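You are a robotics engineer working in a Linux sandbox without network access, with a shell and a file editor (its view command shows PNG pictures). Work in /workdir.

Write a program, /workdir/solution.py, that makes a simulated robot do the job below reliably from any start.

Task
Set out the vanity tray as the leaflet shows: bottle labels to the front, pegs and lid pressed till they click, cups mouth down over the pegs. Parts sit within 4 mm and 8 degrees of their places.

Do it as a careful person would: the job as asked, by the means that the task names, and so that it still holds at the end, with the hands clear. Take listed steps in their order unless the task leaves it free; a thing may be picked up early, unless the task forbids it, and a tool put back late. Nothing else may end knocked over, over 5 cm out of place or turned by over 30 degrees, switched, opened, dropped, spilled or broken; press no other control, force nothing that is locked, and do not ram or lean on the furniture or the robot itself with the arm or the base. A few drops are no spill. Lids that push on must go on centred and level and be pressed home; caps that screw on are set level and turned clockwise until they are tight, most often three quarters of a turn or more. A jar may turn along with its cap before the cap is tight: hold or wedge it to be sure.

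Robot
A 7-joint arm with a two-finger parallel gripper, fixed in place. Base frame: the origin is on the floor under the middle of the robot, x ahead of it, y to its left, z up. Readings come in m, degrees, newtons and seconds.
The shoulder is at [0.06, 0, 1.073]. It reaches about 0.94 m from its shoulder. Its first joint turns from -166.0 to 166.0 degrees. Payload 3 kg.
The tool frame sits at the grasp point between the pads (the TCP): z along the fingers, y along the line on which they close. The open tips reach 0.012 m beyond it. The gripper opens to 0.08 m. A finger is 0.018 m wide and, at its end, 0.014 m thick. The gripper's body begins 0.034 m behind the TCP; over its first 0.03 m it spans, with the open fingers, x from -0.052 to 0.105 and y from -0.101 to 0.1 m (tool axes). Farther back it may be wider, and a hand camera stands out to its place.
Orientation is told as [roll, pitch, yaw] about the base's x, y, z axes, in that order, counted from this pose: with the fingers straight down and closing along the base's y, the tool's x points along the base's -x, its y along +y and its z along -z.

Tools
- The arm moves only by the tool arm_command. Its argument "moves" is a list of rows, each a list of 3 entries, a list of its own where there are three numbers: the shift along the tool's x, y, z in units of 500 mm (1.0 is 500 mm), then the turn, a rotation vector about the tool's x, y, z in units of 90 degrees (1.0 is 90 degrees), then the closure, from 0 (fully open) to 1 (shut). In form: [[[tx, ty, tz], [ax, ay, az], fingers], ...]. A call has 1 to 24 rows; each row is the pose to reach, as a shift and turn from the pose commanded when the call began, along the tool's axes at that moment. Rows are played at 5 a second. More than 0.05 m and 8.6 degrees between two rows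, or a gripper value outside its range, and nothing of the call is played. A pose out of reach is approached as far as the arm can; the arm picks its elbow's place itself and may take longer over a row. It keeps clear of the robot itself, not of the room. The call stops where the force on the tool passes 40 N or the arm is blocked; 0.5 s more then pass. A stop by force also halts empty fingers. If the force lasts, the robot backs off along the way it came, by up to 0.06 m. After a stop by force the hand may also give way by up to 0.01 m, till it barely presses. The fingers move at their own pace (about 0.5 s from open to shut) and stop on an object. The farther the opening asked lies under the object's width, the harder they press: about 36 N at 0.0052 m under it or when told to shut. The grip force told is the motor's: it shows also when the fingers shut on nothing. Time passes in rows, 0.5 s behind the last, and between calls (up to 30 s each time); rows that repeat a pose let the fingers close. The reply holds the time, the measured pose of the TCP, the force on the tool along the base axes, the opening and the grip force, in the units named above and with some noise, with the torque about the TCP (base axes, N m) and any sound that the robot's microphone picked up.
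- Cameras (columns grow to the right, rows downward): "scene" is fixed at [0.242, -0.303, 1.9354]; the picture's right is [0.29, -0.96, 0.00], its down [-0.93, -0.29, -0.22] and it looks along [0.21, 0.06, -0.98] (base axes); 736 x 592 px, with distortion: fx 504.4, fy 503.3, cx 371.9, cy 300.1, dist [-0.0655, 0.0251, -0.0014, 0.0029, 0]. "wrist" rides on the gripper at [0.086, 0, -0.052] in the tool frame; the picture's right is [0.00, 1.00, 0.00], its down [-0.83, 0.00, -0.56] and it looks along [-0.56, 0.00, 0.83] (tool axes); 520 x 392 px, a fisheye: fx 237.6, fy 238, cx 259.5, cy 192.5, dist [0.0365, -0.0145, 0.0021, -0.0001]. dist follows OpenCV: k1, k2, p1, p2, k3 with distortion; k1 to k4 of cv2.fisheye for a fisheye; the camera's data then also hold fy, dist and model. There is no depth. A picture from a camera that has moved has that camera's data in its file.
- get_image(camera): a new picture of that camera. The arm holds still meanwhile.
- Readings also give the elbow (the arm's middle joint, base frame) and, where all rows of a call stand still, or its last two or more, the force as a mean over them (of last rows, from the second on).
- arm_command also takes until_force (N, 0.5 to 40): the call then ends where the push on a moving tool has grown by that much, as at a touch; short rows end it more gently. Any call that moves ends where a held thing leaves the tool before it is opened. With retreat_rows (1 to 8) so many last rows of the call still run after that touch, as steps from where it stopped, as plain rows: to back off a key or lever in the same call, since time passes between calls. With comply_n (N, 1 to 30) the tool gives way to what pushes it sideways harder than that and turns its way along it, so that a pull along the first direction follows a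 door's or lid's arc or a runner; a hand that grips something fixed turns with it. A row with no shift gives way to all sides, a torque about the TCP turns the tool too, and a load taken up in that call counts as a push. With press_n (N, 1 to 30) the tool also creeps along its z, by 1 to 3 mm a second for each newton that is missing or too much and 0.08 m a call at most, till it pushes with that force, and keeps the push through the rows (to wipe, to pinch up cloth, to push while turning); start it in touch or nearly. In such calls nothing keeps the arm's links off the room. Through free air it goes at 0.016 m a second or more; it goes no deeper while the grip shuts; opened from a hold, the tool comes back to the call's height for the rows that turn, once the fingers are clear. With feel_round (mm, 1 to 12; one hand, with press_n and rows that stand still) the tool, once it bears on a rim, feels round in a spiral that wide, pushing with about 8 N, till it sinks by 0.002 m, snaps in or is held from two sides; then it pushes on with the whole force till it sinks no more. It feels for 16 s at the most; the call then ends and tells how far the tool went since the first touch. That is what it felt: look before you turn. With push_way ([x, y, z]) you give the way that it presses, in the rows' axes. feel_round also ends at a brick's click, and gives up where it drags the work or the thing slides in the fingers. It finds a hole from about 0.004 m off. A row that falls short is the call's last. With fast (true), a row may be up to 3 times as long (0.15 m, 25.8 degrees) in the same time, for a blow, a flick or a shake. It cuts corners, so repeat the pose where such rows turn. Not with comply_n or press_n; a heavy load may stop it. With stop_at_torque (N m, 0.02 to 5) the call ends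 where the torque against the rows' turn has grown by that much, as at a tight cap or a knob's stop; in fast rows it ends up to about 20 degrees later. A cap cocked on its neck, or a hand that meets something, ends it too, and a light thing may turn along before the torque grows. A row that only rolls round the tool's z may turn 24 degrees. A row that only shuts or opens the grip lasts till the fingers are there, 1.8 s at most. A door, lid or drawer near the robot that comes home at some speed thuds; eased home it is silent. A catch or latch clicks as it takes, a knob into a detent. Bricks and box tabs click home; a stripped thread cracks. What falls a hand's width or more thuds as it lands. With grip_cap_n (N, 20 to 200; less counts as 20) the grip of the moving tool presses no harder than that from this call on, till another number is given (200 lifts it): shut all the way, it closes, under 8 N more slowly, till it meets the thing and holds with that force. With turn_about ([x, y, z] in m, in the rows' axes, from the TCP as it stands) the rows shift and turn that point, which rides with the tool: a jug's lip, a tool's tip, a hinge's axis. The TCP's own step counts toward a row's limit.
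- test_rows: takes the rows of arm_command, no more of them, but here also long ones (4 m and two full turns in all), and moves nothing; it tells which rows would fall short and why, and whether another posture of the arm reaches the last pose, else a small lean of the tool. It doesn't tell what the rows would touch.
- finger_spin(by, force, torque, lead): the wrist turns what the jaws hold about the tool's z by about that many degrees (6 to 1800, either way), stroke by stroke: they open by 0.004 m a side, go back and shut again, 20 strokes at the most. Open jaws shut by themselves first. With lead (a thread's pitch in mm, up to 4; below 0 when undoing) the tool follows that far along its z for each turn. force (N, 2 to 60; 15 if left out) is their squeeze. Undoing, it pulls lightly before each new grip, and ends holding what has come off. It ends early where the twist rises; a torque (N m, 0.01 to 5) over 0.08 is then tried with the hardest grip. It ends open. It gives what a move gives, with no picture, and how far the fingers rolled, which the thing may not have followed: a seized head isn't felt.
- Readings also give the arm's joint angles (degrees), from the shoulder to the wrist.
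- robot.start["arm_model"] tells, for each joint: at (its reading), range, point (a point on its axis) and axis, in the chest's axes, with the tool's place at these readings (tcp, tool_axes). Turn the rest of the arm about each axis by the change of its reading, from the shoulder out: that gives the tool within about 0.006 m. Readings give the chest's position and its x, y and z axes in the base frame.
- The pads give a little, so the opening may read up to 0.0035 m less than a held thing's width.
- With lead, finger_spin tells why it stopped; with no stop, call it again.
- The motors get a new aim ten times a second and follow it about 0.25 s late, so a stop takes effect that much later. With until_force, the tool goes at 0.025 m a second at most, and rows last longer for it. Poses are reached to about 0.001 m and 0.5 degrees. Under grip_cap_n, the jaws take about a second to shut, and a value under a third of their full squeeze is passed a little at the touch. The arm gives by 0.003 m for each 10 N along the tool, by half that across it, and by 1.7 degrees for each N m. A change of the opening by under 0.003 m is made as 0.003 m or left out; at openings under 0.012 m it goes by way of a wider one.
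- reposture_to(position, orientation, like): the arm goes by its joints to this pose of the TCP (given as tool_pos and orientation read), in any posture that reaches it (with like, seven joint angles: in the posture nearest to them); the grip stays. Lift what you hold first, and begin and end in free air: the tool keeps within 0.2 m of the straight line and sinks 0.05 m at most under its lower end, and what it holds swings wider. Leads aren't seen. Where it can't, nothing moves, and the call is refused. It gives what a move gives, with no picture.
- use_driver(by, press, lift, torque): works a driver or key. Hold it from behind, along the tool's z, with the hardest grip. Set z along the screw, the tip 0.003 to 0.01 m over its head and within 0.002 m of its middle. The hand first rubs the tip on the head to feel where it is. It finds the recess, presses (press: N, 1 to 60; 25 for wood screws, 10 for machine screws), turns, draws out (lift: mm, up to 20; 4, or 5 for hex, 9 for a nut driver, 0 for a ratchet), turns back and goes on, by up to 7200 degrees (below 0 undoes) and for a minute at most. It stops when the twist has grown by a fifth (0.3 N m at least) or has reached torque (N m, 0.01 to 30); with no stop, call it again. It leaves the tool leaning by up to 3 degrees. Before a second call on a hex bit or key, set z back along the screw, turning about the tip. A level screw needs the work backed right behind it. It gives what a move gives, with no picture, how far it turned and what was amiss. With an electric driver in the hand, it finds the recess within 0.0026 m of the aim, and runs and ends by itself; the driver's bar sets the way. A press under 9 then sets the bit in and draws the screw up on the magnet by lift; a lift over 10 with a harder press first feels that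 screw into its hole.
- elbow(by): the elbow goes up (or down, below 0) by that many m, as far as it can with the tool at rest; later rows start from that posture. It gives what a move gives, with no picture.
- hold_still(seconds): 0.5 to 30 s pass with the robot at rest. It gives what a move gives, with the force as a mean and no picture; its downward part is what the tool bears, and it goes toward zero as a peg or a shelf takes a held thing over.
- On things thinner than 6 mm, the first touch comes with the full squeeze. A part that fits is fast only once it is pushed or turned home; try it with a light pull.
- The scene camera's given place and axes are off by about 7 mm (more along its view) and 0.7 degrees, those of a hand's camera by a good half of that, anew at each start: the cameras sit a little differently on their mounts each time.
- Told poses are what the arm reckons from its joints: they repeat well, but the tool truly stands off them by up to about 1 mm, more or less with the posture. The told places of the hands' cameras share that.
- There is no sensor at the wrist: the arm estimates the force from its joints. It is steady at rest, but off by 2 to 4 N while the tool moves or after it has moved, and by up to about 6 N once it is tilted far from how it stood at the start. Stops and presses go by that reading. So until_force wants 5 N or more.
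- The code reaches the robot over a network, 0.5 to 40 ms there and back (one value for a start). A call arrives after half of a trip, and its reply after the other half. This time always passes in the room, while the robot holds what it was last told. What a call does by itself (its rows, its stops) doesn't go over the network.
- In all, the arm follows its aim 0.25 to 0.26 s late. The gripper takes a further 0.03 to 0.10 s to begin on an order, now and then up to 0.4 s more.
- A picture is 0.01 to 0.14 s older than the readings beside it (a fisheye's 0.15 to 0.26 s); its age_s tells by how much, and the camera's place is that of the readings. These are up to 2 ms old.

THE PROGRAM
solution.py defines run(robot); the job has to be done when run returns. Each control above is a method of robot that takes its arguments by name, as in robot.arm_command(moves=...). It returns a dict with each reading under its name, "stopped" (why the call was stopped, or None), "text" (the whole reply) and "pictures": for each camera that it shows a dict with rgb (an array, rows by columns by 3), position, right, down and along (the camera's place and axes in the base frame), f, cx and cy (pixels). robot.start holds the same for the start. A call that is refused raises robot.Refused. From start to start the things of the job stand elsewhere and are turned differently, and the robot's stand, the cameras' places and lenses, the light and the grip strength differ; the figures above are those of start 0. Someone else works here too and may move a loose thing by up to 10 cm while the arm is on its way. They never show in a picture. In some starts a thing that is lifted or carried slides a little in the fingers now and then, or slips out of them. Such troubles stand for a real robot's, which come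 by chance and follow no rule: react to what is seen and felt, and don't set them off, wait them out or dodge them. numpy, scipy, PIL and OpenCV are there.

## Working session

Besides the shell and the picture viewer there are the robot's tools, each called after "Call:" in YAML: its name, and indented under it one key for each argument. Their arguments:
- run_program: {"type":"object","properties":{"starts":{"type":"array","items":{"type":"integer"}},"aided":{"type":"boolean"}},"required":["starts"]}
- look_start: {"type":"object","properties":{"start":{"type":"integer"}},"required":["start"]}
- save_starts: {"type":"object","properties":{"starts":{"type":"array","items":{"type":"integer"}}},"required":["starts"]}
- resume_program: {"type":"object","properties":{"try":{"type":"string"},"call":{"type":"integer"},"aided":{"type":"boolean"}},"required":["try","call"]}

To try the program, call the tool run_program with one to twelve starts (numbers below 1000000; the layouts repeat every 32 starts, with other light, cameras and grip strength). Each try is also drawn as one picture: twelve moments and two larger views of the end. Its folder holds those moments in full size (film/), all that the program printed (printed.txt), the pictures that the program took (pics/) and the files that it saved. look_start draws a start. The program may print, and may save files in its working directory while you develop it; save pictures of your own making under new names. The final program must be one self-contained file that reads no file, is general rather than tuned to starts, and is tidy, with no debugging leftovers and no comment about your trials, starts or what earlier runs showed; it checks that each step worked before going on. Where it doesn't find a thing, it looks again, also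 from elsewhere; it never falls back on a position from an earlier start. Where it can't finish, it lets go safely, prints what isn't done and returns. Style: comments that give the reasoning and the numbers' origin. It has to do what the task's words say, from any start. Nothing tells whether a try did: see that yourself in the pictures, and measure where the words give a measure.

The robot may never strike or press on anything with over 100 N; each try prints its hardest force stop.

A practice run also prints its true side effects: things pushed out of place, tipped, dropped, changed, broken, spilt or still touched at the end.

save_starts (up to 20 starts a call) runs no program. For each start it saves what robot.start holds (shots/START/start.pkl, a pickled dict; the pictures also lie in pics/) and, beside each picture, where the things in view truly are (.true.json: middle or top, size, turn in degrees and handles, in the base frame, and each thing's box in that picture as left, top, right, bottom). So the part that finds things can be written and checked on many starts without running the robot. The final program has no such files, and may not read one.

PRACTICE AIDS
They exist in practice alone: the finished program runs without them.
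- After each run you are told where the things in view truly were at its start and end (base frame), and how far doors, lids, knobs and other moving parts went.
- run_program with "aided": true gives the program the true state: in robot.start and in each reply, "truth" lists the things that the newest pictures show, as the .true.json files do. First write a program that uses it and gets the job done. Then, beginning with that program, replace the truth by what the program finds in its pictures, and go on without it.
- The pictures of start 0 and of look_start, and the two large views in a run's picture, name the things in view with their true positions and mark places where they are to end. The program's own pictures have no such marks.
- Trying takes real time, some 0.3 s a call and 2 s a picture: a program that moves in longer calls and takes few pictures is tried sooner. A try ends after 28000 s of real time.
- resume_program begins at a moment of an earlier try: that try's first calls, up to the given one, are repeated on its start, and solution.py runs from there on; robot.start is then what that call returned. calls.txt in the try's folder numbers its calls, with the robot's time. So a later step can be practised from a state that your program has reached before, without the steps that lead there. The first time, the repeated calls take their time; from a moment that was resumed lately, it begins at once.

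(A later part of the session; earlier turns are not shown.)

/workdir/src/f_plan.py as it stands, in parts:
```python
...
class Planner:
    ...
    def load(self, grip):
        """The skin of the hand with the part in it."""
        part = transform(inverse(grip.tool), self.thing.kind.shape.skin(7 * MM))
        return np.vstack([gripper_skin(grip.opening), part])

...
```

Call:
run_program:
  starts: [78,80,66,73,96,97]
  aided: true

```text
start 78: the program ran to its end; ended at 2698 s after 1324 calls; force stops 0; side effects: none; picture: runs/035_start78/film.png
truly, at the start (base frame, m): hand wash dispenser middle [0.509, 0.513, 0.835], turned 32.0 degrees; amenity caddy middle [0.408, 0.374, 0.771], turned 42.0 degrees; shower cap carton middle [0.281, 0.336, 0.79], turned 54.0 degrees; cotton bud carton middle [0.647, 0.599, 0.79], turned 163.0 degrees; teal dental kit middle [0.396, 0.552, 0.84], turned 45.0 degrees; comb carton middle [0.367, 0.523, 0.82], turned 45.0 degrees; orange dental kit middle [0.343, 0.499, 0.84], turned 45.0 degrees; welcome sign middle [0.229, 0.383, 0.785], turned 45.0 degrees; rinse cup middle [0.822, -0.058, 0.782], turned -61.0 degrees; rinse cup middle [0.964, 0.029, 0.782], turned 125.0 degrees; shampoo miniature middle [0.674, -0.076, 0.781], turned -147.0 degrees; conditioner miniature middle [0.491, 0.156, 0.781], turned -37.0 degrees; shower gel miniature middle [0.574, 0.024, 0.781], turned 156.0 degrees; body lotion miniature middle [0.449, 0.224, 0.781], turned 114.0 degrees; china soap dish middle [0.21, 0.531, 0.751], turned 156.0 degrees; lavender soap middle [0.353, 0.241, 0.75], turned -54.0 degrees
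truly, at the end (base frame, m): hand wash dispenser middle [0.541, 0.365, 0.845], turned -44.0 degrees; amenity caddy middle [0.614, 0.297, 0.781], turned -45.0 degrees; shower cap carton middle [0.588, 0.305, 0.805], turned 135.0 degrees; cotton bud carton middle [0.621, 0.271, 0.805], turned -45.0 degrees; teal dental kit middle [0.602, 0.329, 0.85], turned -45.0 degrees; comb carton middle [0.623, 0.306, 0.83], turned 135.0 degrees; orange dental kit middle [0.645, 0.284, 0.85], turned -45.0 degrees; welcome sign middle [0.706, 0.076, 0.79], turned -45.0 degrees; rinse cup middle [0.791, 0.121, 0.792], turned -60.0 degrees; rinse cup middle [0.734, 0.179, 0.792], turned 126.0 degrees; shampoo miniature middle [0.544, 0.241, 0.791], turned -44.0 degrees; conditioner miniature middle [0.577, 0.209, 0.791], turned -44.0 degrees; shower gel miniature middle [0.608, 0.176, 0.791], turned -44.0 degrees; body lotion miniature middle [0.64, 0.144, 0.791], turned -44.0 degrees; china soap dish middle [0.488, 0.298, 0.761], turned 135.0 degrees; lavender soap middle [0.486, 0.295, 0.774], turned 135.0 degrees
left cup: the left cup slipped out of the fingers.
lid: the lid slipped out of the fingers.
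caddy: the caddy slipped out of the fingers.
caddy: the caddy slipped out of the fingers.
soap: the body lotion slipped out of the fingers.
conditioner: the conditioner slipped out of the fingers.
conditioner: the fingers did not close on the conditioner.
conditioner: the fingers did not close on the conditioner.
The conditioner is nowhere to be seen.
body lotion: there is no way to get there.
body lotion: there is no way to get there.
body lotion: there is no way to get there.
body lotion: there is no way to get there.
The tray is set out.

start 80: the program ran to its end; ended at 1754 s after 865 calls; force stops 0; side effects: none; picture: runs/035_start80/film.png
truly, at the start (base frame, m): hand wash dispenser middle [0.601, 0.615, 0.835], turned -15.0 degrees; amenity caddy middle [0.32, 0.458, 0.771], turned 137.0 degrees; shower cap carton middle [0.321, 0.728, 0.79], turned 86.0 degrees; cotton bud carton middle [0.179, 0.416, 0.79], turned 33.0 degrees; teal dental kit middle [0.36, 0.658, 0.84], turned 45.0 degrees; comb carton middle [0.332, 0.629, 0.82], turned 45.0 degrees; orange dental kit middle [0.308, 0.605, 0.84], turned 45.0 degrees; welcome sign middle [0.194, 0.489, 0.785], turned 45.0 degrees; rinse cup middle [0.741, 0.065, 0.782], turned -56.0 degrees; rinse cup middle [0.866, 0.188, 0.782], turned -51.0 degrees; shampoo miniature middle [0.524, 0.222, 0.781], turned 162.0 degrees; conditioner miniature middle [0.565, 0.157, 0.781], turned 42.0 degrees; shower gel miniature middle [0.496, 0.161, 0.781], turned 0.0 degrees; body lotion miniature middle [0.649, 0.462, 0.781], turned 64.0 degrees; china soap dish middle [0.249, 0.366, 0.751], turned -36.0 degrees; lavender soap middle [0.384, 0.316, 0.75], turned 14.0 degrees
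truly, at the end (base frame, m): hand wash dispenser middle [0.506, 0.47, 0.845], turned -44.0 degrees; amenity caddy middle [0.375, 0.466, 0.78], turned 75.0 degrees; shower cap carton middle [0.321, 0.728, 0.79], turned 86.0 degrees; cotton bud carton middle [0.179, 0.416, 0.79], turned 33.0 degrees; teal dental kit middle [0.36, 0.658, 0.84], turned 45.0 degrees; comb carton middle [0.332, 0.629, 0.82], turned 45.0 degrees; orange dental kit middle [0.308, 0.605, 0.84], turned 45.0 degrees; welcome sign middle [0.669, 0.183, 0.79], turned -45.0 degrees; rinse cup middle [0.756, 0.228, 0.792], turned -60.0 degrees; rinse cup middle [0.896, 0.178, 0.77], turned -130.0 degrees; shampoo miniature middle [0.509, 0.346, 0.791], turned -43.0 degrees; conditioner miniature middle [0.541, 0.314, 0.791], turned -45.0 degrees; shower gel miniature middle [0.572, 0.283, 0.791], turned -44.0 degrees; body lotion miniature middle [0.604, 0.251, 0.791], turned -42.0 degrees; china soap dish middle [0.453, 0.404, 0.761], turned -45.0 degrees; lavender soap middle [0.453, 0.404, 0.774], turned 135.0 degrees
left peg: the left peg slipped out of the fingers.
left peg: the fingers did not close on the left peg.
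left cup: the left cup slipped out of the fingers.
There is no way to take the left cup and set it in.
lid: the lid slipped out of the fingers.
caddy: the caddy slipped out of the fingers.
caddy: the caddy slipped out of the fingers.
There is no way to take the caddy and set it in.
soap: held as it is now, it leaves the hand no room.
soap: the soap slipped out of the fingers.
conditioner: the conditioner slipped out of the fingers.
body lotion: the body lotion slipped out of the fingers.
There is no way to take the left cup and set it in.
There is no way to take the caddy and set it in.
There is no way to take the left cup and set it in.
There is no way to take the caddy and set it in.
Not done: left cup, caddy, yellow carton, pink carton, orange kit, comb, teal kit.

start 66: the program ran to its end; ended at 1083 s after 612 calls; force stops 0; side effects: none; picture: runs/035_start66/film.png
truly, at the start (base frame, m): hand wash dispenser middle [0.469, 0.684, 0.835], turned 104.0 degrees; amenity caddy middle [0.392, 0.281, 0.771], turned 44.0 degrees; shower cap carton middle [0.424, 0.388, 0.79], turned 144.0 degrees; cotton bud carton middle [0.221, 0.372, 0.79], turned -93.0 degrees; teal dental kit middle [0.431, 0.516, 0.84], turned 45.0 degrees; comb carton middle [0.403, 0.488, 0.82], turned 45.0 degrees; orange dental kit middle [0.379, 0.464, 0.84], turned 45.0 degrees; welcome sign middle [0.264, 0.348, 0.785], turned 45.0 degrees; rinse cup middle [0.838, -0.098, 0.782], turned -164.0 degrees; rinse cup middle [0.943, 0.044, 0.782], turned -65.0 degrees; shampoo miniature middle [0.551, 0.089, 0.781], turned 76.0 degrees; conditioner miniature middle [0.636, -0.023, 0.781], turned 143.0 degrees; shower gel miniature middle [0.56, 0.002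, 0.781], turned -46.0 degrees; body lotion miniature middle [0.477, 0.054, 0.781], turned -74.0 degrees; china soap dish middle [0.293, 0.231, 0.751], turned -30.0 degrees; lavender soap middle [0.391, 0.164, 0.75], turned -33.0 degrees
truly, at the end (base frame, m): hand wash dispenser middle [0.576, 0.33, 0.845], turned -44.0 degrees; amenity caddy middle [0.65, 0.262, 0.781], turned -46.0 degrees; shower cap carton middle [0.625, 0.269, 0.805], turned 134.0 degrees; cotton bud carton middle [0.656, 0.236, 0.805], turned -46.0 degrees; teal dental kit middle [0.638, 0.293, 0.85], turned -45.0 degrees; comb carton middle [0.66, 0.27, 0.83], turned -46.0 degrees; orange dental kit middle [0.681, 0.248, 0.85], turned -46.0 degrees; welcome sign middle [0.74, 0.042, 0.79], turned -45.0 degrees; rinse cup middle [0.826, 0.086, 0.792], turned -163.0 degrees; rinse cup middle [0.973, 0.046, 0.77], turned -116.0 degrees; shampoo miniature middle [0.58, 0.206, 0.791], turned -44.0 degrees; conditioner miniature middle [0.612, 0.173, 0.791], turned -46.0 degrees; shower gel miniature middle [0.644, 0.141, 0.791], turned -45.0 degrees; body lotion miniature middle [0.676, 0.11, 0.791], turned -44.0 degrees; china soap dish middle [0.522, 0.262, 0.761], turned 135.0 degrees; lavender soap middle [0.522, 0.262, 0.774], turned 136.0 degrees
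left cup: the left cup slipped out of the fingers.
There is no way to take the left cup and set it in.
lid: the lid slipped out of the fingers.
caddy: the caddy slipped out of the fingers.
caddy: the caddy slipped out of the fingers.
dish: the dish slipped out of the fingers.
conditioner: the conditioner slipped out of the fingers.
body lotion: the body lotion slipped out of the fingers.
There is no way to take the left cup and set it in.
There is no way to take the left cup and set it in.
Not done: left cup.

start 73: the program crashed; ended at 928 s after 576 calls; force stops 0; side effects: none; picture: runs/035_start73/film.png
truly, at the start (base frame, m): hand wash dispenser middle [0.558, 0.715, 0.835], turned 141.0 degrees; amenity caddy middle [0.24, 0.515, 0.771], turned 31.0 degrees; shower cap carton middle [0.35, 0.508, 0.79], turned -165.0 degrees; cotton bud carton middle [0.424, 0.783, 0.79], turned -162.0 degrees; teal dental kit middle [0.243, 0.666, 0.84], turned 45.0 degrees; comb carton middle [0.215, 0.637, 0.82], turned 45.0 degrees; orange dental kit middle [0.191, 0.613, 0.84], turned 45.0 degrees; welcome sign middle [0.077, 0.497, 0.785], turned 45.0 degrees; rinse cup middle [0.707, 0.004, 0.782], turned -108.0 degrees; rinse cup middle [0.814, 0.146, 0.782], turned -10.0 degrees; shampoo miniature middle [0.575, 0.006, 0.781], turned -47.0 degrees; conditioner miniature middle [0.348, 0.246, 0.781], turned -87.0 degrees; shower gel miniature middle [0.531, 0.154, 0.781], turned -140.0 degrees; body lotion miniature middle [0.415, 0.168, 0.781], turned -24.0 degrees; china soap dish middle [0.172, 0.396, 0.751], turned -112.0 degrees; lavender soap middle [0.256, 0.283, 0.75], turned -57.0 degrees
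truly, at the end (base frame, m): hand wash dispenser middle [0.435, 0.47, 0.845], turned -51.0 degrees; amenity caddy middle [0.509, 0.402, 0.781], turned -45.0 degrees; shower cap carton middle [0.484, 0.408, 0.805], turned 135.0 degrees; cotton bud carton middle [0.517, 0.376, 0.805], turned 135.0 degrees; teal dental kit middle [0.497, 0.433, 0.85], turned -45.0 degrees; comb carton middle [0.519, 0.41, 0.83], turned -45.0 degrees; orange dental kit middle [0.541, 0.389, 0.85], turned -46.0 degrees; welcome sign middle [0.077, 0.497, 0.785], turned 45.0 degrees; rinse cup middle [0.685, 0.227, 0.792], turned -109.0 degrees; rinse cup middle [0.628, 0.284, 0.792], turned -30.0 degrees; shampoo miniature middle [0.575, 0.006, 0.781], turned -47.0 degrees; conditioner miniature middle [0.348, 0.246, 0.781], turned -87.0 degrees; shower gel miniature middle [0.531, 0.154, 0.781], turned -140.0 degrees; body lotion miniature middle [0.415, 0.168, 0.781], turned -24.0 degrees; china soap dish middle [0.382, 0.404, 0.761], turned 135.0 degrees; lavender soap middle [0.256, 0.283, 0.75], turned -57.0 degrees
^^^^^^^^^^^^^^^^^^^^^^^^^
SystemError: dev guard

Traceback (most recent call last):
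  File "solution.py", line 2474, in see_to
    if not self.approach(move):
           ~~~~~~~~~~~~~^^^^^^
  File "solution.py", line 2154, in approach
    self.travel(high)
    ~~~~~~~~~~~^^^^^^
  File "solution.py", line 2585, in _travel2
    _travel(self, goal)
    ~~~~~~~^^^^^^^^^^^^
  File "solution.py", line 2018, in travel
    self.move(route[:-1])
    ~~~~~~~~~^^^^^^^^^^^^
  File "solution.py", line 2002, in move
    raise Trouble(f"the arm did not get there ({arm.state['stopped'] or 'out of reach'})")
<run_path>.Trouble: the arm did not get there (out of reach)

During handling of the above exception, another exception occurred:

Traceback (most recent call last):
  File "solution.py", line 2599, in run
    _run(_Spy(robot))
    ~~~~^^^^^^^^^^^^^
  File "solution.py", line 2516, in run
    job.work()
    ~~~~~~~~^^
  File "solution.py", line 2507, in work
    self.see_to(part)
    ~~~~~~~~~~~^^^^^^
  File "solution.py", line 2578, in _see2
    _see(self, thing)
    ~~~~^^^^^^^^^^^^^
  File "solution.py", line 2484, in see_to
    self.recover()
    ~~~~~~~~~~~~^^
  File "solution.py", line 2424, in recover
    self.let_go()
    ~~~~~~~~~~~^^
  File "solution.py", line 2437, in let_go
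    arm.set_opening(min(max(arm.opening, arm.width + 8 * MM), FULL_OPENING))
    ~~~~~~~~~~~~~~~^^^^^^^^^^^^^^^^^^^^^^^^^^^^^^^^^^^^^^^^^^^^^^^^^^^^^^^^^
  File "solution.py", line 1403, in set_opening
    self.command([self.aimed] * 2, **options)
    ~~~~~~~~~~~~^^^^^^^^^^^^^^^^^^^^^^^^^^^^^
  File "solution.py", line 1372, in command
    self.state = self.robot.arm_command(
                 ~~~~~~~~~~~~~~~~~~~~~~^
  File "solution.py", line 2541, in call
    if len(_LOG["calls"]) > 1300 + 100 * _DROPS or sum(x.startswith("TROUBLE") for x in _NOTES) > 7 + 2 * _DROPS: raise SystemError("dev guard")
                                                                                                                  ^^^^^^^^^^^^^^^^^^^^^^^^^^^^^^
SystemError: dev guard

start 96: the program ran to its end; ended at 1226 s after 726 calls; force stops 1, the hardest at 40 N; side effects: none; picture: runs/035_start96/film.png
truly, at the start (base frame, m): hand wash dispenser middle [0.822, -0.07, 0.835], turned 38.0 degrees; amenity caddy middle [0.399, 0.023, 0.771], turned 1.0 degrees; shower cap carton middle [0.369, 0.271, 0.79], turned -90.0 degrees; cotton bud carton middle [0.351, -0.246, 0.79], turned 107.0 degrees; teal dental kit middle [0.62, 0.16, 0.84], turned 0.0 degrees; comb carton middle [0.58, 0.16, 0.82], turned 0.0 degrees; orange dental kit middle [0.546, 0.16, 0.84], turned 0.0 degrees; welcome sign middle [0.383, 0.159, 0.785], turned 0.0 degrees; rinse cup middle [0.461, -0.554, 0.782], turned 105.0 degrees; rinse cup middle [0.647, -0.588, 0.782], turned -101.0 degrees; shampoo miniature middle [0.414, -0.239, 0.781], turned -107.0 degrees; conditioner miniature middle [0.308, -0.427, 0.781], turned 100.0 degrees; shower gel miniature middle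 [0.427, -0.67, 0.781], turned 20.0 degrees; body lotion miniature middle [0.403, -0.399, 0.781], turned -169.0 degrees; china soap dish middle [0.56, 0.312, 0.751], turned -91.0 degrees; lavender soap middle [0.324, -0.078, 0.75], turned 82.0 degrees
truly, at the end (base frame, m): hand wash dispenser middle [0.59, -0.074, 0.845], turned -89.0 degrees; amenity caddy middle [0.595, -0.175, 0.781], turned -90.0 degrees; shower cap carton middle [0.582, -0.152, 0.805], turned -90.0 degrees; cotton bud carton middle [0.582, -0.197, 0.805], turned 90.0 degrees; teal dental kit middle [0.607, -0.145, 0.85], turned -90.0 degrees; comb carton middle [0.608, -0.176, 0.83], turned -91.0 degrees; orange dental kit middle [0.608, -0.207, 0.85], turned -90.0 degrees; welcome sign middle [0.502, -0.394, 0.79], turned -90.0 degrees; rinse cup middle [0.595, -0.425, 0.792], turned 105.0 degrees; rinse cup middle [0.595, -0.343, 0.792], turned -102.0 degrees; shampoo miniature middle [0.505, -0.166, 0.791], turned -89.0 degrees; conditioner miniature middle [0.505, -0.211, 0.791], turned -90.0 degrees; shower gel miniature middle [0.504, -0.256, 0.791], turned -89.0 degrees; body lotion miniature middle [0.504, -0.301, 0.791], turned -89.0 degrees; china soap dish middle [0.504, -0.086, 0.761], turned 90.0 degrees; lavender soap middle [0.502, -0.087, 0.774], turned -90.0 degrees
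left cup: the left cup slipped out of the fingers.
lid: the lid slipped out of the fingers.
caddy: the caddy slipped out of the fingers.
caddy: the caddy slipped out of the fingers.
shampoo: the shampoo slipped out of the fingers.
conditioner: the conditioner slipped out of the fingers.
body lotion: the body lotion slipped out of the fingers.
The tray is set out.

start 97: the program ran to its end; ended at 1498 s after 764 calls; force stops 1, the hardest at 54 N; side effects: none; picture: runs/035_start97/film.png
truly, at the start (base frame, m): hand wash dispenser middle [0.344, 0.558, 0.835], turned -9.0 degrees; amenity caddy middle [0.27, 0.489, 0.771], turned -42.0 degrees; shower cap carton middle [0.132, 0.677, 0.79], turned 161.0 degrees; cotton bud carton middle [0.104, 0.593, 0.79], turned -55.0 degrees; teal dental kit middle [0.312, 0.711, 0.84], turned 47.0 degrees; comb carton middle [0.285, 0.682, 0.82], turned 47.0 degrees; orange dental kit middle [0.262, 0.657, 0.84], turned 47.0 degrees; welcome sign middle [0.153, 0.536, 0.785], turned 47.0 degrees; rinse cup middle [0.743, 0.099, 0.782], turned -3.0 degrees; rinse cup middle [0.797, 0.195, 0.782], turned -46.0 degrees; shampoo miniature middle [0.563, 0.098, 0.781], turned 45.0 degrees; conditioner miniature middle [0.412, 0.278, 0.781], turned -165.0 degrees; shower gel miniature middle [0.535, 0.187, 0.781], turned -167.0 degrees; body lotion miniature middle [0.313, 0.264, 0.781], turned -136.0 degrees; china soap dish middle [0.327, 0.368, 0.751], turned -27.0 degrees; lavender soap middle [0.511, 0.673, 0.75], turned -41.0 degrees
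truly, at the end (base frame, m): hand wash dispenser middle [0.47, 0.506, 0.845], turned -44.0 degrees; amenity caddy middle [0.306, 0.459, 0.78], turned -43.0 degrees; shower cap carton middle [0.132, 0.677, 0.79], turned 161.0 degrees; cotton bud carton middle [0.104, 0.593, 0.79], turned -55.0 degrees; teal dental kit middle [0.312, 0.711, 0.84], turned 47.0 degrees; comb carton middle [0.285, 0.682, 0.82], turned 47.0 degrees; orange dental kit middle [0.262, 0.657, 0.84], turned 47.0 degrees; welcome sign middle [0.634, 0.218, 0.79], turned -45.0 degrees; rinse cup middle [0.72, 0.262, 0.792], turned -1.0 degrees; rinse cup middle [0.663, 0.32, 0.792], turned -30.0 degrees; shampoo miniature middle [0.473, 0.382, 0.791], turned -45.0 degrees; conditioner miniature middle [0.506, 0.35, 0.791], turned -44.0 degrees; shower gel miniature middle [0.537, 0.318, 0.791], turned -45.0 degrees; body lotion miniature middle [0.569, 0.287, 0.791], turned -44.0 degrees; china soap dish middle [0.417, 0.438, 0.761], turned -45.0 degrees; lavender soap middle [0.417, 0.438, 0.774], turned -44.0 degrees
left cup: the left cup slipped out of the fingers.
lid: the lid slipped out of the fingers.
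caddy: the caddy slipped out of the fingers.
caddy: the caddy slipped out of the fingers.
caddy: the fingers did not close on the caddy.
caddy: the fingers did not close on the caddy.
There is no way to take the caddy and set it in.
conditioner: the conditioner slipped out of the fingers.
body lotion: the body lotion slipped out of the fingers.
There is no way to take the caddy and set it in.
There is no way to take the caddy and set it in.
Not done: caddy, yellow carton, pink carton, orange kit, comb, teal kit.
```

```bash
cd /workdir; cat runs/035_start73/printed.txt | head -30; awk '/^dispenser/{f=1} f{print; c++} c>90{exit}' runs/035_start73/notes.txt | cut -c1-200
```

```text
left cup: the left cup slipped out of the fingers.
lid: the lid slipped out of the fingers.
caddy: the caddy slipped out of the fingers.
caddy: the caddy slipped out of the fingers.
soap: the arm did not get there (out of reach).
soap: the arm did not get there (out of reach).
soap: the arm did not get there (out of reach).
soap: the arm did not get there (out of reach).
soap: the arm did not get there (out of reach).
shampoo: the arm did not get there (out of reach).
shampoo: the arm did not get there (out of reach).
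shampoo: the arm did not get there (out of reach).
shampoo: the arm did not get there (out of reach).
shampoo: the arm did not get there (out of reach).
conditioner: the arm did not get there (out of reach).
conditioner: the arm did not get there (out of reach).
conditioner: the arm did not get there (out of reach).
conditioner: the arm did not get there (out of reach).
conditioner: the arm did not get there (out of reach).
shower gel: the arm did not get there (out of reach).
Traceback (most recent call last):
  File "solution.py", line 2474, in see_to
    if not self.approach(move):
           ~~~~~~~~~~~~~^^^^^^
  File "solution.py", line 2154, in approach
    self.travel(high)
    ~~~~~~~~~~~^^^^^^
  File "solution.py", line 2585, in _travel2
    _travel(self, goal)
    ~~~~~~~^^^^^^^^^^^^
dispenser seat cost 2.6 w 23.4 [-131.  -24.] call 442
  latest 0.62
  hover 0.45 [-1.3 -0.6 -0.2] -0.3
  alike 200 209 170 1
  closed w23.7 f43.9 s0.58 r0.51 [-0.2  0.  -0.2]
  gauge 0.59 [ 0.8 -0.2  0.3] slid 0.60 [ 1.2 -0.2 -0.7] 460
  host tray [0.2 0.2 0.2]
  lowered [0. 0.] [-0.2 -0.8  0.8] of 10.0 [-0.3, -0.8, 1.3] 463
  after 0.47 rival 0.22 [ 0.  -0.1  0.1] 0.5
dish seat cost 0.6 w 9 [159.   8.] call 466
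  latest 0.66
  hover 0.75 [-0.6 -0.1  0.4] -0.2
  closed w9.1 f44.1 s0.59 r0.74 [-0.  -0.4 -0.5]
  gauge 0.67 [ 0.  -0.3  0. ] slid 0.84 [-3.  -0.3  1. ] 480
  felt 0.9 483
  host tray [0.7 0.5 0.1]
  lowered [0. 0.] [0.1 0.2 1. ] of 10.0 [0.1, -1.4, 2.3] 487
  after 0.49 rival 0.25 [0.9 0.7 0.3] 0.0
soap seat cost 6.3 w 54 [32. 16.] call 490
  latest 0.19
   relocate soap there 0.65
   search soap 0.00 1 0.64
   relocate soap 0.65 [ 1.9 -0.5 -0. ] 0
   TRUTH soap [0.256, 0.283, 0.75] tilt 0 yaw -57.0 [0.74, 0.76] err [ 0.8 -0.8 -2.3] lean 0
soap seat cost 7.5 w 54 [33.  8.] call 497
TROUBLE the arm did not get there (out of reach) 500
soap ASIDE cost 3.8 w 34 [-57.  -8.] call 502
TROUBLE the arm did not get there (out of reach) 505
soap ASIDE cost 4.1 w 34 [123.  16.] call 507
TROUBLE the arm did not get there (out of reach) 510
soap ASIDE cost 4.1 w 34 [-57. -16.] call 512
TROUBLE the arm did not get there (out of reach) 515
soap ASIDE cost 4.1 w 34 [123.   8.] call 517
TROUBLE the arm did not get there (out of reach) 520
shampoo seat cost 0.5 w 20 [56. -0.] call 522
TROUBLE the arm did not get there (out of reach) 525
shampoo seat cost 0.6 w 20 [41.  8.] call 527
TROUBLE the arm did not get there (out of reach) 530
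shampoo seat cost 0.8 w 20 [56.  8.] call 532
TROUBLE the arm did not get there (out of reach) 535
shampoo seat cost 0.8 w 20 [41. 16.] call 537
TROUBLE the arm did not get there (out of reach) 540
shampoo seat cost 1.0 w 20 [41. -0.] call 542
TROUBLE the arm did not get there (out of reach) 545
conditioner seat cost 1.7 w 20 [-5. -8.] call 547
TROUBLE the arm did not get there (out of reach) 550
conditioner seat cost 2.2 w 20 [ -5. -16.] call 552
TROUBLE the arm did not get there (out of reach) 555
conditioner seat cost 2.3 w 20 [10. -8.] call 557
TROUBLE the arm did not get there (out of reach) 560
conditioner seat cost 2.4 w 20 [-5. -0.] call 562
TROUBLE the arm did not get there (out of reach) 565
conditioner seat cost 2.9 w 20 [10. -0.] call 567
TROUBLE the arm did not get there (out of reach) 570
shower gel seat cost 0.0 w 20 [-53.  -0.] call 572
TROUBLE the arm did not get there (out of reach) 575
TIMES 750 cpu 97 {'arm_command': (404, 477), 'get_image': (142, 88), 'reposture_to': (19, 16), 'hold_still': (10, 10)}
```

```bash
cd /workdir && python3 - <<'E'
import pickle,numpy as np
np.set_printoptions(precision=3,suppress=True,linewidth=200)
L=pickle.load(open('runs/035_start73/log.pkl','rb'))
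for i in range(487,512):
    n,kw,o=L['calls'][i]
    print(i+1,n,len(kw.get('moves',[])),o.get('tool_pos'),o.get('orientation'),o.get('joint angles'),o.get('stopped'))
print(L['calls'][497][2]['text']); print(L['calls'][499][2]['text']); print(L['start']['arm_model']['range'])
E
```

```text
488 arm_command 2 [0.4081, 0.3782, 0.7804] [0.3, -8.1, 44.8] [60.6, 27.0, -9.4, 137.1, 23.0, 8.9, -14.8] None
489 arm_command 3 [0.408, 0.378, 0.8017] [0.3, -8.1, 44.9] [62.8, 23.5, -12.1, 138.2, 21.0, 11.4, -13.1] None
490 get_image 0 None None None None
491 arm_command 12 [0.2549, 0.2824, 0.837] [-0.2, -15.8, 32.0] [143.2, 9.9, -91.7, 171.7, -33.8, -7.5, 55.0] None
492 arm_command 3 [0.2555, 0.2829, 0.7895] [0.0, -16.1, 31.8] [106.9, 23.1, -52.9, 168.7, -32.2, -21.0, 58.8] None
493 get_image 0 None None None None
494 arm_command 16 [0.2548, 0.2825, 0.9722] [-0.1, -16.4, 31.8] [65.6, -7.4, -1.4, 141.7, 163.5, -32.9, -134.7] None
495 get_image 0 None None None None
496 arm_command 24 [0.2549, 0.2824, 0.9743] [0.3, -16.8, 31.7] [65.5, -8.0, -1.3, 141.9, 163.6, -32.7, -134.9] None
497 get_image 0 None None None None
498 arm_command 14 [0.2611, 0.2899, 0.9769] [0.7, -17.1, 31.6] [65.4, -7.0, -1.9, 140.2, 164.1, -32.9, -135.9] None
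499 arm_command 14 [0.2605, 0.2898, 0.9772] [0.3, -17.4, 31.7] [65.4, -7.1, -1.2, 140.4, 163.0, -32.9, -134.4] None
500 arm_command 14 [0.2601, 0.2908, 0.9774] [0.5, -17.2, 32.0] [65.7, -7.1, -1.8, 140.3, 163.7, -32.9, -135.6] None
501 arm_command 2 [0.26, 0.2908, 0.9775] [0.5, -17.2, 32.0] [65.7, -7.1, -1.8, 140.3, 163.7, -32.9, -135.6] None
502 arm_command 2 [0.26, 0.2908, 0.9775] [0.5, -17.2, 32.0] [65.7, -7.1, -1.8, 140.3, 163.7, -32.9, -135.6] None
503 arm_command 16 [0.26, 0.2907, 0.9776] [0.9, -17.6, 31.4] [65.6, -7.4, -1.6, 140.6, 163.5, -32.5, -134.7] None
504 arm_command 16 [0.2604, 0.2895, 0.9776] [0.5, -17.2, 32.0] [65.6, -7.2, -1.9, 140.4, 163.8, -32.9, -135.8] None
505 arm_command 14 [0.2605, 0.2898, 0.9765] [0.6, -17.2, 30.6] [65.4, -7.0, -1.3, 140.4, 163.2, -32.9, -133.6] None
506 arm_command 2 [0.2605, 0.2898, 0.9765] [0.6, -17.2, 30.6] [65.4, -7.0, -1.3, 140.4, 163.2, -32.9, -133.6] None
507 arm_command 2 [0.2605, 0.2898, 0.9765] [0.6, -17.2, 30.6] [65.4, -7.0, -1.3, 140.4, 163.2, -32.9, -133.6] None
508 arm_command 24 [0.2742, 0.3098, 0.9773] [0.9, -17.5, 30.5] [65.3, -3.4, -2.1, 136.0, 164.0, -33.1, -135.1] None
509 arm_command 15 [0.2765, 0.3112, 0.9757] [-0.2, -17.6, 77.3] [132.5, -15.3, -73.3, 135.7, 163.3, -32.9, -186.9] None
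510 arm_command 9 [0.277, 0.3117, 0.9741] [-0.6, -18.0, 81.1] [133.4, -16.2, -74.7, 135.7, 163.4, -32.6, -191.3] None
511 arm_command 2 [0.2763, 0.3118, 0.9744] [-0.5, -18.0, 81.1] [133.3, -16.2, -74.5, 135.8, 163.4, -32.7, -191.2] None
512 arm_command 2 [0.2763, 0.3118, 0.9744] [-0.5, -18.0, 81.1] [133.3, -16.2, -74.5, 135.8, 163.4, -32.7, -191.2] None
clock: 832.1
tool_pos: [0.2611, 0.2899, 0.9769]
orientation: [0.7, -17.1, 31.6]
ft_force: [-0.9, -1.0, 1.4]
moment: [0.1, -0.2, -0.11]
width: 0.0663
gripper_force: 0.1
joint angles: [65.4, -7.0, -1.9, 140.2, 164.1, -32.9, -135.9]
elbow: [0.0811, 0.0378, 1.3971]
out of reach, approached as far as the arm can: row 3 (row 3: joint 5, 6 at its end (1 is at the shoulder); short by 0.03 m and 1.0 degrees)
joints allow a turn about the tool's z of: [250.0, -70.0]
chest position: [-0.0001, -0.0001, 1.073]
chest axes: [[1.0, 0.0, 0.0], [0.0, 1.0, 0.0], [0.0, 0.0, 1.0]]
clock: 834.4
tool_pos: [0.2601, 0.2908, 0.9774]
orientation: [0.5, -17.2, 32.0]
ft_force: [0.7, -0.5, 0.9]
moment: [0.01, -0.02, -0.01]
width: 0.0663
gripper_force: 0.1
joint angles: [65.7, -7.1, -1.8, 140.3, 163.7, -32.9, -135.6]
elbow: [0.08, 0.0381, 1.397]
out of reach, approached as far as the arm can: row 3 (row 3: joint 5, 6 at its end (1 is at the shoulder); short by 0.03 m and 1.0 degrees)
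joints allow a turn about the tool's z of: [250.0, -70.0]
chest position: [-0.0001, -0.0001, 1.073]
chest axes: [[1.0, 0.0, 0.0], [0.0, 1.0, 0.0], [0.0, 0.0, 1.0]]
[[-164.0, 164.0], [-99.0, 99.0], [-164.0, 164.0], [6.0, 174.0], [-164.0, 164.0], [-33.0, 179.0], [-209.0, 119.0]]
```

```bash
cd /workdir && python3 - <<'E'
import pickle,numpy as np,glob
for d in sorted(glob.glob('runs/0[23]*')):
    try: L=pickle.load(open(d+'/log.pkl','rb'))
    except Exception: continue
    J=np.array([o['joint angles'] for n,kw,o in L['calls'] if 'joint angles' in o])
    if not len(J): continue
    oor=sum('out of reach' in o['text'] for n,kw,o in L['calls'])
    print(d[5:],len(J),'j6min %.0f'%J[:,5].min(),'n<5:',(J[:,5]<5).sum(),'|j5|max %.0f'%np.abs(J[:,4]).max(),'|j3|max %.0f'%np.abs(J[:,2]).max(),'j4max %.0f'%J[:,3].max(),'oor',oor)
E
```

```text
020_start32 272 j6min 29 n<5: 0 |j5|max 22 |j3|max 39 j4max 149 oor 1
021_start1 865 j6min -8 n<5: 229 |j5|max 122 |j3|max 46 j4max 163 oor 11
021_start32 508 j6min -12 n<5: 12 |j5|max 56 |j3|max 43 j4max 164 oor 16
021_start4 563 j6min -16 n<5: 11 |j5|max 84 |j3|max 43 j4max 160 oor 16
021_start5 550 j6min -19 n<5: 43 |j5|max 96 |j3|max 46 j4max 156 oor 18
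022_start33 699 j6min 12 n<5: 0 |j5|max 68 |j3|max 43 j4max 163 oor 15
022_start36 644 j6min -20 n<5: 30 |j5|max 87 |j3|max 42 j4max 170 oor 8
022_start6 777 j6min -11 n<5: 29 |j5|max 49 |j3|max 40 j4max 168 oor 14
022_start8 922 j6min -11 n<5: 27 |j5|max 70 |j3|max 60 j4max 167 oor 19
023_start33 84 j6min 28 n<5: 0 |j5|max 22 |j3|max 36 j4max 132 oor 2
023_start6 86 j6min 14 n<5: 0 |j5|max 25 |j3|max 27 j4max 146 oor 1
024_start12 365 j6min -2 n<5: 9 |j5|max 50 |j3|max 42 j4max 155 oor 13
024_start13 331 j6min 0 n<5: 11 |j5|max 81 |j3|max 48 j4max 166 oor 14
024_start14 370 j6min -18 n<5: 19 |j5|max 69 |j3|max 109 j4max 161 oor 20
024_start15 391 j6min -10 n<5: 11 |j5|max 74 |j3|max 39 j4max 168 oor 11
025_start16 758 j6min -3 n<5: 5 |j5|max 125 |j3|max 72 j4max 152 oor 21
025_start17 597 j6min -6 n<5: 16 |j5|max 134 |j3|max 70 j4max 168 oor 28
026_start2 335 j6min -13 n<5: 33 |j5|max 47 |j3|max 60 j4max 156 oor 9
026_start3 417 j6min -19 n<5: 29 |j5|max 115 |j3|max 51 j4max 169 oor 16
026_start7 575 j6min -2 n<5: 30 |j5|max 62 |j3|max 50 j4max 150 oor 19
026_start9 398 j6min 8 n<5: 0 |j5|max 99 |j3|max 67 j4max 161 oor 22
027_start35 47 j6min 30 n<5: 0 |j5|max 20 |j3|max 51 j4max 153 oor 0
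028_start10 1452 j6min 0 n<5: 4 |j5|max 68 |j3|max 51 j4max 155 oor 0
028_start11 2202 j6min -33 n<5: 43 |j5|max 137 |j3|max 68 j4max 165 oor 12
030_start19 348 j6min 7 n<5: 0 |j5|max 67 |j3|max 49 j4max 158 oor 0
030_start20 409 j6min -19 n<5: 24 |j5|max 114 |j3|max 55 j4max 160 oor 0
030_start21 545 j6min -33 n<5: 11 |j5|max 128 |j3|max 74 j4max 157 oor 0
031_start4 318 j6min -16 n<5: 12 |j5|max 135 |j3|max 96 j4max 163 oor 0
031_start5 212 j6min -16 n<5: 16 |j5|max 124 |j3|max 102 j4max 155 oor 0
032_start6 469 j6min -10 n<5: 28 |j5|max 56 |j3|max 67 j4max 168 oor 0
032_start8 752 j6min -11 n<5: 19 |j5|max 121 |j3|max 58 j4max 168 oor 0
033_start12 747 j6min -3 n<5: 21 |j5|max 118 |j3|max 68 j4max 148 oor 0
033_start13 985 j6min -9 n<5: 33 |j5|max 85 |j3|max 66 j4max 167 oor 0
034_start64 350 j6min 0 n<5: 8 |j5|max 138 |j3|max 37 j4max 162 oor 0
034_start65 366 j6min 13 n<5: 0 |j5|max 58 |j3|max 44 j4max 162 oor 0
034_start66 374 j6min -12 n<5: 34 |j5|max 45 |j3|max 42 j4max 156 oor 0
034_start67 390 j6min -8 n<5: 34 |j5|max 121 |j3|max 47 j4max 167 oor 0
034_start73 492 j6min -30 n<5: 8 |j5|max 102 |j3|max 50 j4max 167 oor 0
034_start74 523 j6min -9 n<5: 35 |j5|max 129 |j3|max 62 j4max 158 oor 0
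034_start75 436 j6min -9 n<5: 16 |j5|max 94 |j3|max 56 j4max 166 oor 0
034_start78 410 j6min -4 n<5: 39 |j5|max 44 |j3|max 73 j4max 156 oor 0
034_start79 452 j6min -9 n<5: 17 |j5|max 72 |j3|max 62 j4max 167 oor 0
034_start80 513 j6min 0 n<5: 12 |j5|max 67 |j3|max 59 j4max 151 oor 0
034_start81 404 j6min -12 n<5: 19 |j5|max 79 |j3|max 57 j4max 169 oor 0
034_start83 403 j6min 8 n<5: 0 |j5|max 67 |j3|max 56 j4max 158 oor 0
035_start66 436 j6min -9 n<5: 24 |j5|max 45 |j3|max 39 j4max 164 oor 0
035_start73 433 j6min -33 n<5: 82 |j5|max 165 |j3|max 93 j4max 172 oor 50
035_start78 931 j6min -7 n<5: 27 |j5|max 123 |j3|max 50 j4max 170 oor 0
035_start80 606 j6min -32 n<5: 34 |j5|max 90 |j3|max 128 j4max 157 oor 0
035_start96 518 j6min 1 n<5: 9 |j5|max 134 |j3|max 55 j4max 166 oor 0
035_start97 539 j6min -33 n<5: 29 |j5|max 140 |j3|max 139 j4max 163 oor 0
```

```bash
cd /workdir && cat dev/story.py dev/resume.py; awk '/^soap/{f=1} f{print}' runs/035_start78/notes.txt | grep -v -E "^   search|^  (latest|host|closed|gauge|label|alike)|relocate .* there" | cut -c1-170 | head -230
```

```text
# one line for each part: what happened to it
import sys,re
for d in sys.argv[1:]:
    if d.startswith('-'): continue
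    print('==',d); line=''; 
    for l in open('/workdir/runs/'+d+'/notes.txt'):
        l=l.rstrip(); m=re.match(r'(\w[\w ]*?) (seat|ASIDE) cost (\S+) w (\S+) \[ *(\S+) +(\S+?) *\] call (\d+)',l)
        if m: line+=' | %s %s c%.0f @%s'%(m[1],m[2],float(m[3]),m[7]); continue
        if l.startswith('TROUBLE'): line+=' DROP' if 'slipped' in l and drop else ' !!'+l[8:50]; drop=False
        elif 'DROPPED' in l: drop=True
        elif l.startswith('   TRUTH'):
            m=re.search(r'tilt (\d+).*err (.*) lean (\d+)',l); e=[abs(float(x)) for x in re.findall(r'-?[\d.]+',m[2])]
            if not e or max(e)<60 or 'cup' not in l: line+=' (t%s/%s e%s)'%(m[1],m[3],'%.0f'%max(e) if e else '-')
        elif l.startswith('   relocate') and 'there' not in l:
            m=re.match(r'   relocate (.*?) (-?\d\.\d\d) .* (\d+)$',l); line+=' <%s %s l%s>'%(m[1][:9],m[2],m[3])
        elif l.startswith('  lowered'): line+=' v'
        elif l.startswith('found'): line+=' '+l
        elif 'HEARD' in l and 'snap' not in l: line+=' '+l.split()[1]
        elif 'STOPPED' in l and 'left the tool' not in l: line+=' STOP['+l[30:62]+']'
        elif l.startswith('calib'): drop=False
    parts=line.split(' | '); out=[]; last=None
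    for p in parts:
        n=re.match(r'(.*?) (seat|ASIDE)',p); n=n and n[1]
        if n==last and n: out[-1]+=';'+p[len(n):]
        else: out.append(p)
        last=n
    for o in out:
        if o.strip() and ('-a' in sys.argv or not re.fullmatch(r'[\w ]+ seat c\d+ @\d+( DROP( thud)?( <[^>]* l0>)( \(t0/0 e[012]\))*; seat c\d+ @\d+)?(; seat c\d+ @\d+)* v',o.replace(' thud',''))): print(o[:900])
    print(open('/workdir/runs/'+d+'/printed.txt').read().strip().split('\n')[-1])
import sys,pickle,base64
# dev/resume.py RUN PART [only parts...] : puts the Job's state before PART into solution.py
S=pickle.load(open(sys.argv[1]+'/log.pkl','rb'))['states'][sys.argv[2]]

s=open('/workdir/solution.py').read()
open('/workdir/solution.py','w').write(s.replace('#STATE','_STATE = _pickle.loads(_b64.b64decode(%r))'%base64.b64encode(pickle.dumps(S))))
print('resume at call',S['call'])
soap seat cost 3.9 w 54 [-144.    8.] call 507
  hover 0.38 [-0.5 -0.   1.2] 0.8
  lowered [0. 0.] [ 0.3  0.3 -0.7] of 8.0 [-1.4, -0.8, 4.4] 527
  after 0.33 rival 0.27 [-0.5 -0.3 -0. ] 0.8
  after 0.57 rival 0.45 [-2.1 -2.2  0.3] 1.5
shampoo seat cost 0.5 w 20 [-46.  -0.] call 532
  hover 0.44 [ 0.2 -0.7  0.1] 0.0
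  lowered [0. 0.] [0.5 0.1 0.9] of 10.0 [-1.4, -0.7, 2.0] 551
  after 0.64 rival 0.00 [-0.1 -0.2  0.1] 0.0
conditioner seat cost 2.5 w 20 [ 5. -0.] call 554
  hover 0.61 [ 0.1 -0.1  0.1] 0.0
conditioner seat cost 2.5 w 20 [51. -0.] call 558
  hover 0.81 [-0.   0.5  0.1] 0.0
   at [0.5751, 0.2086, 0.9382]
   STOPPED DROPPED in row 3: the held thing left the tool call 567
TROUBLE the conditioner slipped out of the fingers 567
   relocate conditioner 0.54 [-133.4   27.9   49.6] 108
   relocate conditioner 0.41 [-131.2   27.    47.9] 109
   afar 0.28
   ends [np.float32(143.00699), np.float32(109.56441)]
   TRUTH conditioner [0.43, 0.197, 0.754] tilt 90 yaw 0.0 [0.734, 0.774] err [ 8.2  0.4 20.1] lean 109
conditioner ASIDE cost 6.8 w 27.887307195578437 [-99.  -8.] call 599
  hover 0.28 [-0.2  0.7 -0. ] -1.7
TROUBLE the fingers did not close on the conditioner 605
   relocate conditioner 0.35 [-1.3 -1.3 -0. ] 110
   relocate conditioner 0.29 [-13.6  -1.5 -45.9] 7
   afar 0.31
   relocate conditioner 0.34 [4.8 0.4 0.3] 90
   relocate conditioner 0.29 [ 5.1  0.6 -3.3] 99
   TRUTH conditioner [0.43, 0.197, 0.754] tilt 90 yaw 0.0 [0.734, 0.774] err [ 4.6 41.8 29. ] lean 7
conditioner seat cost 2.8 w 20 [89.  4.] call 646
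  hover 0.08 [ 2.3  0.3 -0. ] -0.0
   relocate conditioner 0.38 [ 7.6  3.4 47.9] 107
   relocate conditioner 0.36 [ 8.2  2.8 47.9] 108
   afar 0.32
   relocate conditioner 0.40 [-59.2 107.2  19.5] 26
   relocate conditioner 0.27 [ 51.1 -92.5  24.3] 90
   ends [np.float32(170.01004), np.float32(126.387215)]
   TRUTH conditioner [0.43, 0.197, 0.754] tilt 90 yaw 0.0 [0.734, 0.774] err [ 5.   1.9 22.5] lean 108
conditioner ASIDE cost 11.7 w 28.000530608280805 [84. 36.] call 698
  hover 0.15 [-0.2 -2.6 -0. ] -2.1
TROUBLE the fingers did not close on the conditioner 706
   relocate conditioner 0.39 [-9.9 -0.7  0. ] 108
   relocate conditioner 0.36 [ 0.6 -1.7 -0.1] 110
   afar 0.34
   relocate conditioner 0.32 [ 53.8 -93.5  24.3] 90
   relocate conditioner 0.26 [ 49.  -92.3  34.3] 90
   ends [np.float32(153.35892), np.float32(111.6819)]
   TRUTH conditioner [0.43, 0.197, 0.754] tilt 90 yaw 0.0 [0.734, 0.774] err [ 5.1  0.6 21.3] lean 110
conditioner ASIDE cost 6.9 w 27.997661661969065 [83. 40.] call 754
  hover 0.04 [1.3 5.1 0.1] -3.9
   relocate conditioner 0.40 [ 0.3 -0.3 -0.1] 110
   relocate conditioner 0.39 [-1.3 -0.8 -0.1] 111
   afar 0.29
   relocate conditioner 0.32 [ 77.4 -68.5   5.3] 98
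   relocate conditioner 0.32 [-3.2  8.2 -9.7] 90
   ends [np.float32(164.39679), np.float32(120.00309)]
   TRUTH conditioner [0.43, 0.197, 0.754] tilt 90 yaw 0.0 [0.734, 0.774] err [ 4.4  0.1 20.4] lean 111
conditioner ASIDE cost 6.8 w 28.000719961646638 [84. 40.] call 805
  hover 0.05 [1.  7.3 0.3] -2.5
   relocate conditioner 0.39 [-13.    0.8 -35.9] 83
   relocate conditioner 0.24 [ -3.1 -82.7 -25.6] 95
   afar 0.32
   relocate conditioner 0.32 [ 47.3 -94.5  24.4] 90
   relocate conditioner 0.26 [ 47.6 -92.1  34.4] 90
   TRUTH conditioner [0.43, 0.197, 0.754] tilt 90 yaw 0.0 [0.734, 0.774] err None lean 0
TROUBLE lost conditioner
shower gel seat cost 0.3 w 20 [-113.   -8.] call 856
  hover 0.65 [-0.4 -0.4  0.2] 0.0
  lowered [0. 0.] [ 0.5  0.1 -0. ] of 10.0 [-1.4, 0.8, 1.4] 876
  after 0.67 rival 0.00 [0.6 0.5 0. ] 0.0
body lotion ASIDE cost 10.0 w 28.00074517461757 [45. 20.] call 879
  hover 0.00 [-5.   0.7 -0. ] 3.5
   relocate body lotion 0.66 [-31.3  14.   -0. ] 90
   relocate body lotion 0.69 [-31.3  13.9  -0. ] 90
   ends [np.float32(280.7456), np.float32(174.36034)]
   TRUTH body lotion [0.383, 0.201, 0.754] tilt 90 yaw 139.0 [0.738, 0.769] err [ 0.1 -0.2 -0.5] lean 90
body lotion ASIDE cost 12.2 w 28.00074517461757 [49. 16.] call 898
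  hover 0.59 [1.3 0.8 0. ] -0.0
TROUBLE there is no way to get there 909
  refit 0.71 turned 0.78 [-0.5  0.5 -2.1] 2
  lowered [0. 0.] [-0.8 -0.  -0.1] of 0 [0.3, 0.5, 1.8] 920
  after 0.05 rival 0.00 [0.2 0.3 0. ] 0.0
  after 0.50 rival 0.00 [ 1.6 -3.2  0.4] 1.2
body lotion ASIDE cost 11.2 w 27.97788449837817 [50. 16.] call 927
  hover 0.59 [ 0.1 -0.5  0.2] -0.2
TROUBLE there is no way to get there 937
  refit 0.71 turned 0.83 [-1.9  0.2 -0.1] 1
  lowered [0. 0.] [ 0.2 -0.4 -0.6] of 0 [-0.9, -0.2, 1.2] 949
  after 0.50 rival 0.00 [ 0.3 -0.6  0.4] 0.3
body lotion ASIDE cost 11.6 w 27.984870585125464 [50. 16.] call 954
  hover 0.68 [-0.2 -0.4  0.1] -0.0
TROUBLE there is no way to get there 965
  refit 0.79 turned 0.83 [-0.6 -0.   0. ] 0
  lowered [0. 0.] [0.3 0.1 0. ] of 0 [-0.6, 0.8, 0.9] 976
  after 0.50 rival 0.00 [ 0.6 -0.7 -0. ] 0.4
body lotion ASIDE cost 12.1 w 27.97056602961665 [50. 16.] call 981
  hover 0.66 [-0.4 -0.3 -0. ] 0.1
TROUBLE there is no way to get there 991
  refit 0.79 turned 0.79 [-0.3  0.1 -0.2] 0
  lowered [0. 0.] [ 0.1 -0.1  0. ] of 0 [-0.9, -0.1, 1.2] 1002
  after 0.08 rival 0.00 [-1.4  0.8 -0.1] 0.7
  after 0.21 rival 0.00 [-1.6  0.2 -0. ] 2.3
body lotion ASIDE cost 11.8 w 27.97718638767477 [52. 16.] call 1009
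  hover 0.21 [-3.   1.7  0. ] 4.9
  refit 0.87 turned 0.87 [-1.7  1.3 -0.2] 1
  lowered [0. 0.] [-0.4  0.1 -0.4] of 0 [-2.5, 1.7, 2.8] 1029
  after 0.80 rival 0.00 [-0.1  0.1 -0. ] 0.0
body lotion seat cost 2.5 w 20 [90. -0.] call 1032
  hover 0.76 [0.1 1.  0.2] 0.0
body lotion seat cost 2.5 w 20 [44. -0.] call 1038
  hover 0.64 [ 0.7 -0.6  0.2] 0.0
  lowered [0. 0.] [ 0.6 -0.1  0.1] of 10.0 [-0.8, -0.4, 1.6] 1059
  after 0.76 rival 0.00 [ 0.7  0.  -0.1] 0.0
sign seat cost 0.3 w 3 [-135.    8.] call 1062
  holder 0.68 [ 0.9 -1.1  0.2]
  hover 0.43 [-0.2 -0.2  0.4] -0.5
  felt 0.3 1085
  lowered [0. 0.] [ 0.7 -0.4  0. ] of 10.0 [-1.5, 0.4, 6.6] 1089
  after 0.84 rival 0.18 [ 1.6  0.2 -0. ] 2.5
   review shampoo 0.00 at 0.25 1096
   review shampoo 0.00 at 0.29 1098
   relocate shampoo 0.20 [1.6 1.  0. ] 0
   relocate shampoo 0.40 [ -8.3 -11.   16.6] 54
   afar 0.21
   ends [np.float32(233.37003), np.float32(137.66885)]
   TRUTH shampoo [0.56, 0.257, 0.787] tilt 48 yaw -46.0 [0.748, 0.826] err [-1.8 -2.4  4.4] lean 54
shampoo ASIDE cost 14.2 w 20.78116849459921 [49. 28.] call 1128
  hover 0.39 [-0.1 -1.  -0.1] 0.5
  refit 0.32 turned 0.87 [-3.6  0.6 10.9] 8
  lowered [0. 0.] [0.  0.3 0.2] of 0 [-1.4, 0.3, 1.2] 1148
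  after 0.67 rival 0.00 [-1.4  0.4  0. ] 0.7
shampoo ASIDE cost 2.1 w 28.000745174617524 [ 89. -48.] call 1151
  hover 0.76 [ 0.1 -0.6 -0. ] 0.1
  refit 0.90 turned 0.89 [ 0.2  0.2 -0. ] 0
  lowered [0. 0.] [0.3 0.1 0.8] of 0 [-3.8, 1.2, 2.4] 1172
  after 0.63 rival 0.00 [ 0.1 -0.9  0.6] 0.0
shampoo seat cost 0.5 w 20 [15. -0.] call 1175
  hover 0.62 [0.6 1.7 0. ] 0.0
shampoo seat cost 0.5 w 20 [-149.   -0.] call 1182
  hover 0.69 [-1.  -0.3 -0.1] 0.0
shampoo seat cost 0.5 w 20 [-85.  -0.] call 1189
  hover 0.54 [ 0.8 -0.9 -0.2] 0.0
  lowered [0. 0.] [ 0.1  0.6 -0.1] of 10.0 [0.0, -0.2, 1.3] 1210
  after 0.76 rival 0.00 [-0.5  0.4  0.2] 0.0
   afar 0.54
   relocate conditioner 0.55 [-0.5  0.3 -0.8] 90
   relocate conditioner 0.52 [-0.7  0.2 -0.8] 90
   ends [np.float32(220.7049), np.float32(155.3088)]
   TRUTH conditioner [0.443, 0.196, 0.754] tilt 90 yaw -2.0 [0.739, 0.769] err [ 0.1 -1.1 -0.5] lean 90
conditioner ASIDE cost 5.6 w 28.000745174617524 [86. -0.] call 1245
  hover 0.57 [1.7 0.4 0. ] 1.6
  refit 0.75 turned 0.94 [-0.5 -0.3 -1.1] 2
  lowered [0. 0.] [-0.1 -0.1  1.5] of 0 [0.0, 1.1, 2.0] 1264
  after 0.23 rival 0.00 [-0.2 -0.8 -0. ] 0.4
conditioner ASIDE cost 4.1 w 28.000745174617524 [150. -48.] call 1267
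  hover 0.37 [ 0.3 -1.2  0. ] -0.2
  refit 0.72 turned 0.85 [-2.3 -0.1  2.3] 6
  lowered [0. 0.] [-0.3  0.3  1.6] of 0 [-1.7, -1.9, 2.1] 1285
  after 0.70 rival 0.00 [1.1 1.8 0.4] 0.0
conditioner seat cost 2.5 w 20 [-30.  -0.] call 1288
  hover 0.81 [ 1.1  0.3 -0.1] 0.0
conditioner seat cost 2.5 w 20 [152.  -0.] call 1293
  hover 0.72 [-0.5  1.   0.2] 0.0
conditioner seat cost 2.5 w 20 [-150.   -0.] call 1298
  hover 0.66 [-0.3 -0.5  0.2] 0.0
  lowered [0. 0.] [0.8 0.5 1. ] of 10.0 [0.7, -1.2, 1.3] 1316
  after 0.63 rival 0.00 [0.8 0.9 0.4] 0.0
TIMES 2400 cpu 565 {'arm_command': (817, 1385), 'get_image': (393, 258), 'reposture_to': (108, 88), 'hold_still': (6, 7)}
```

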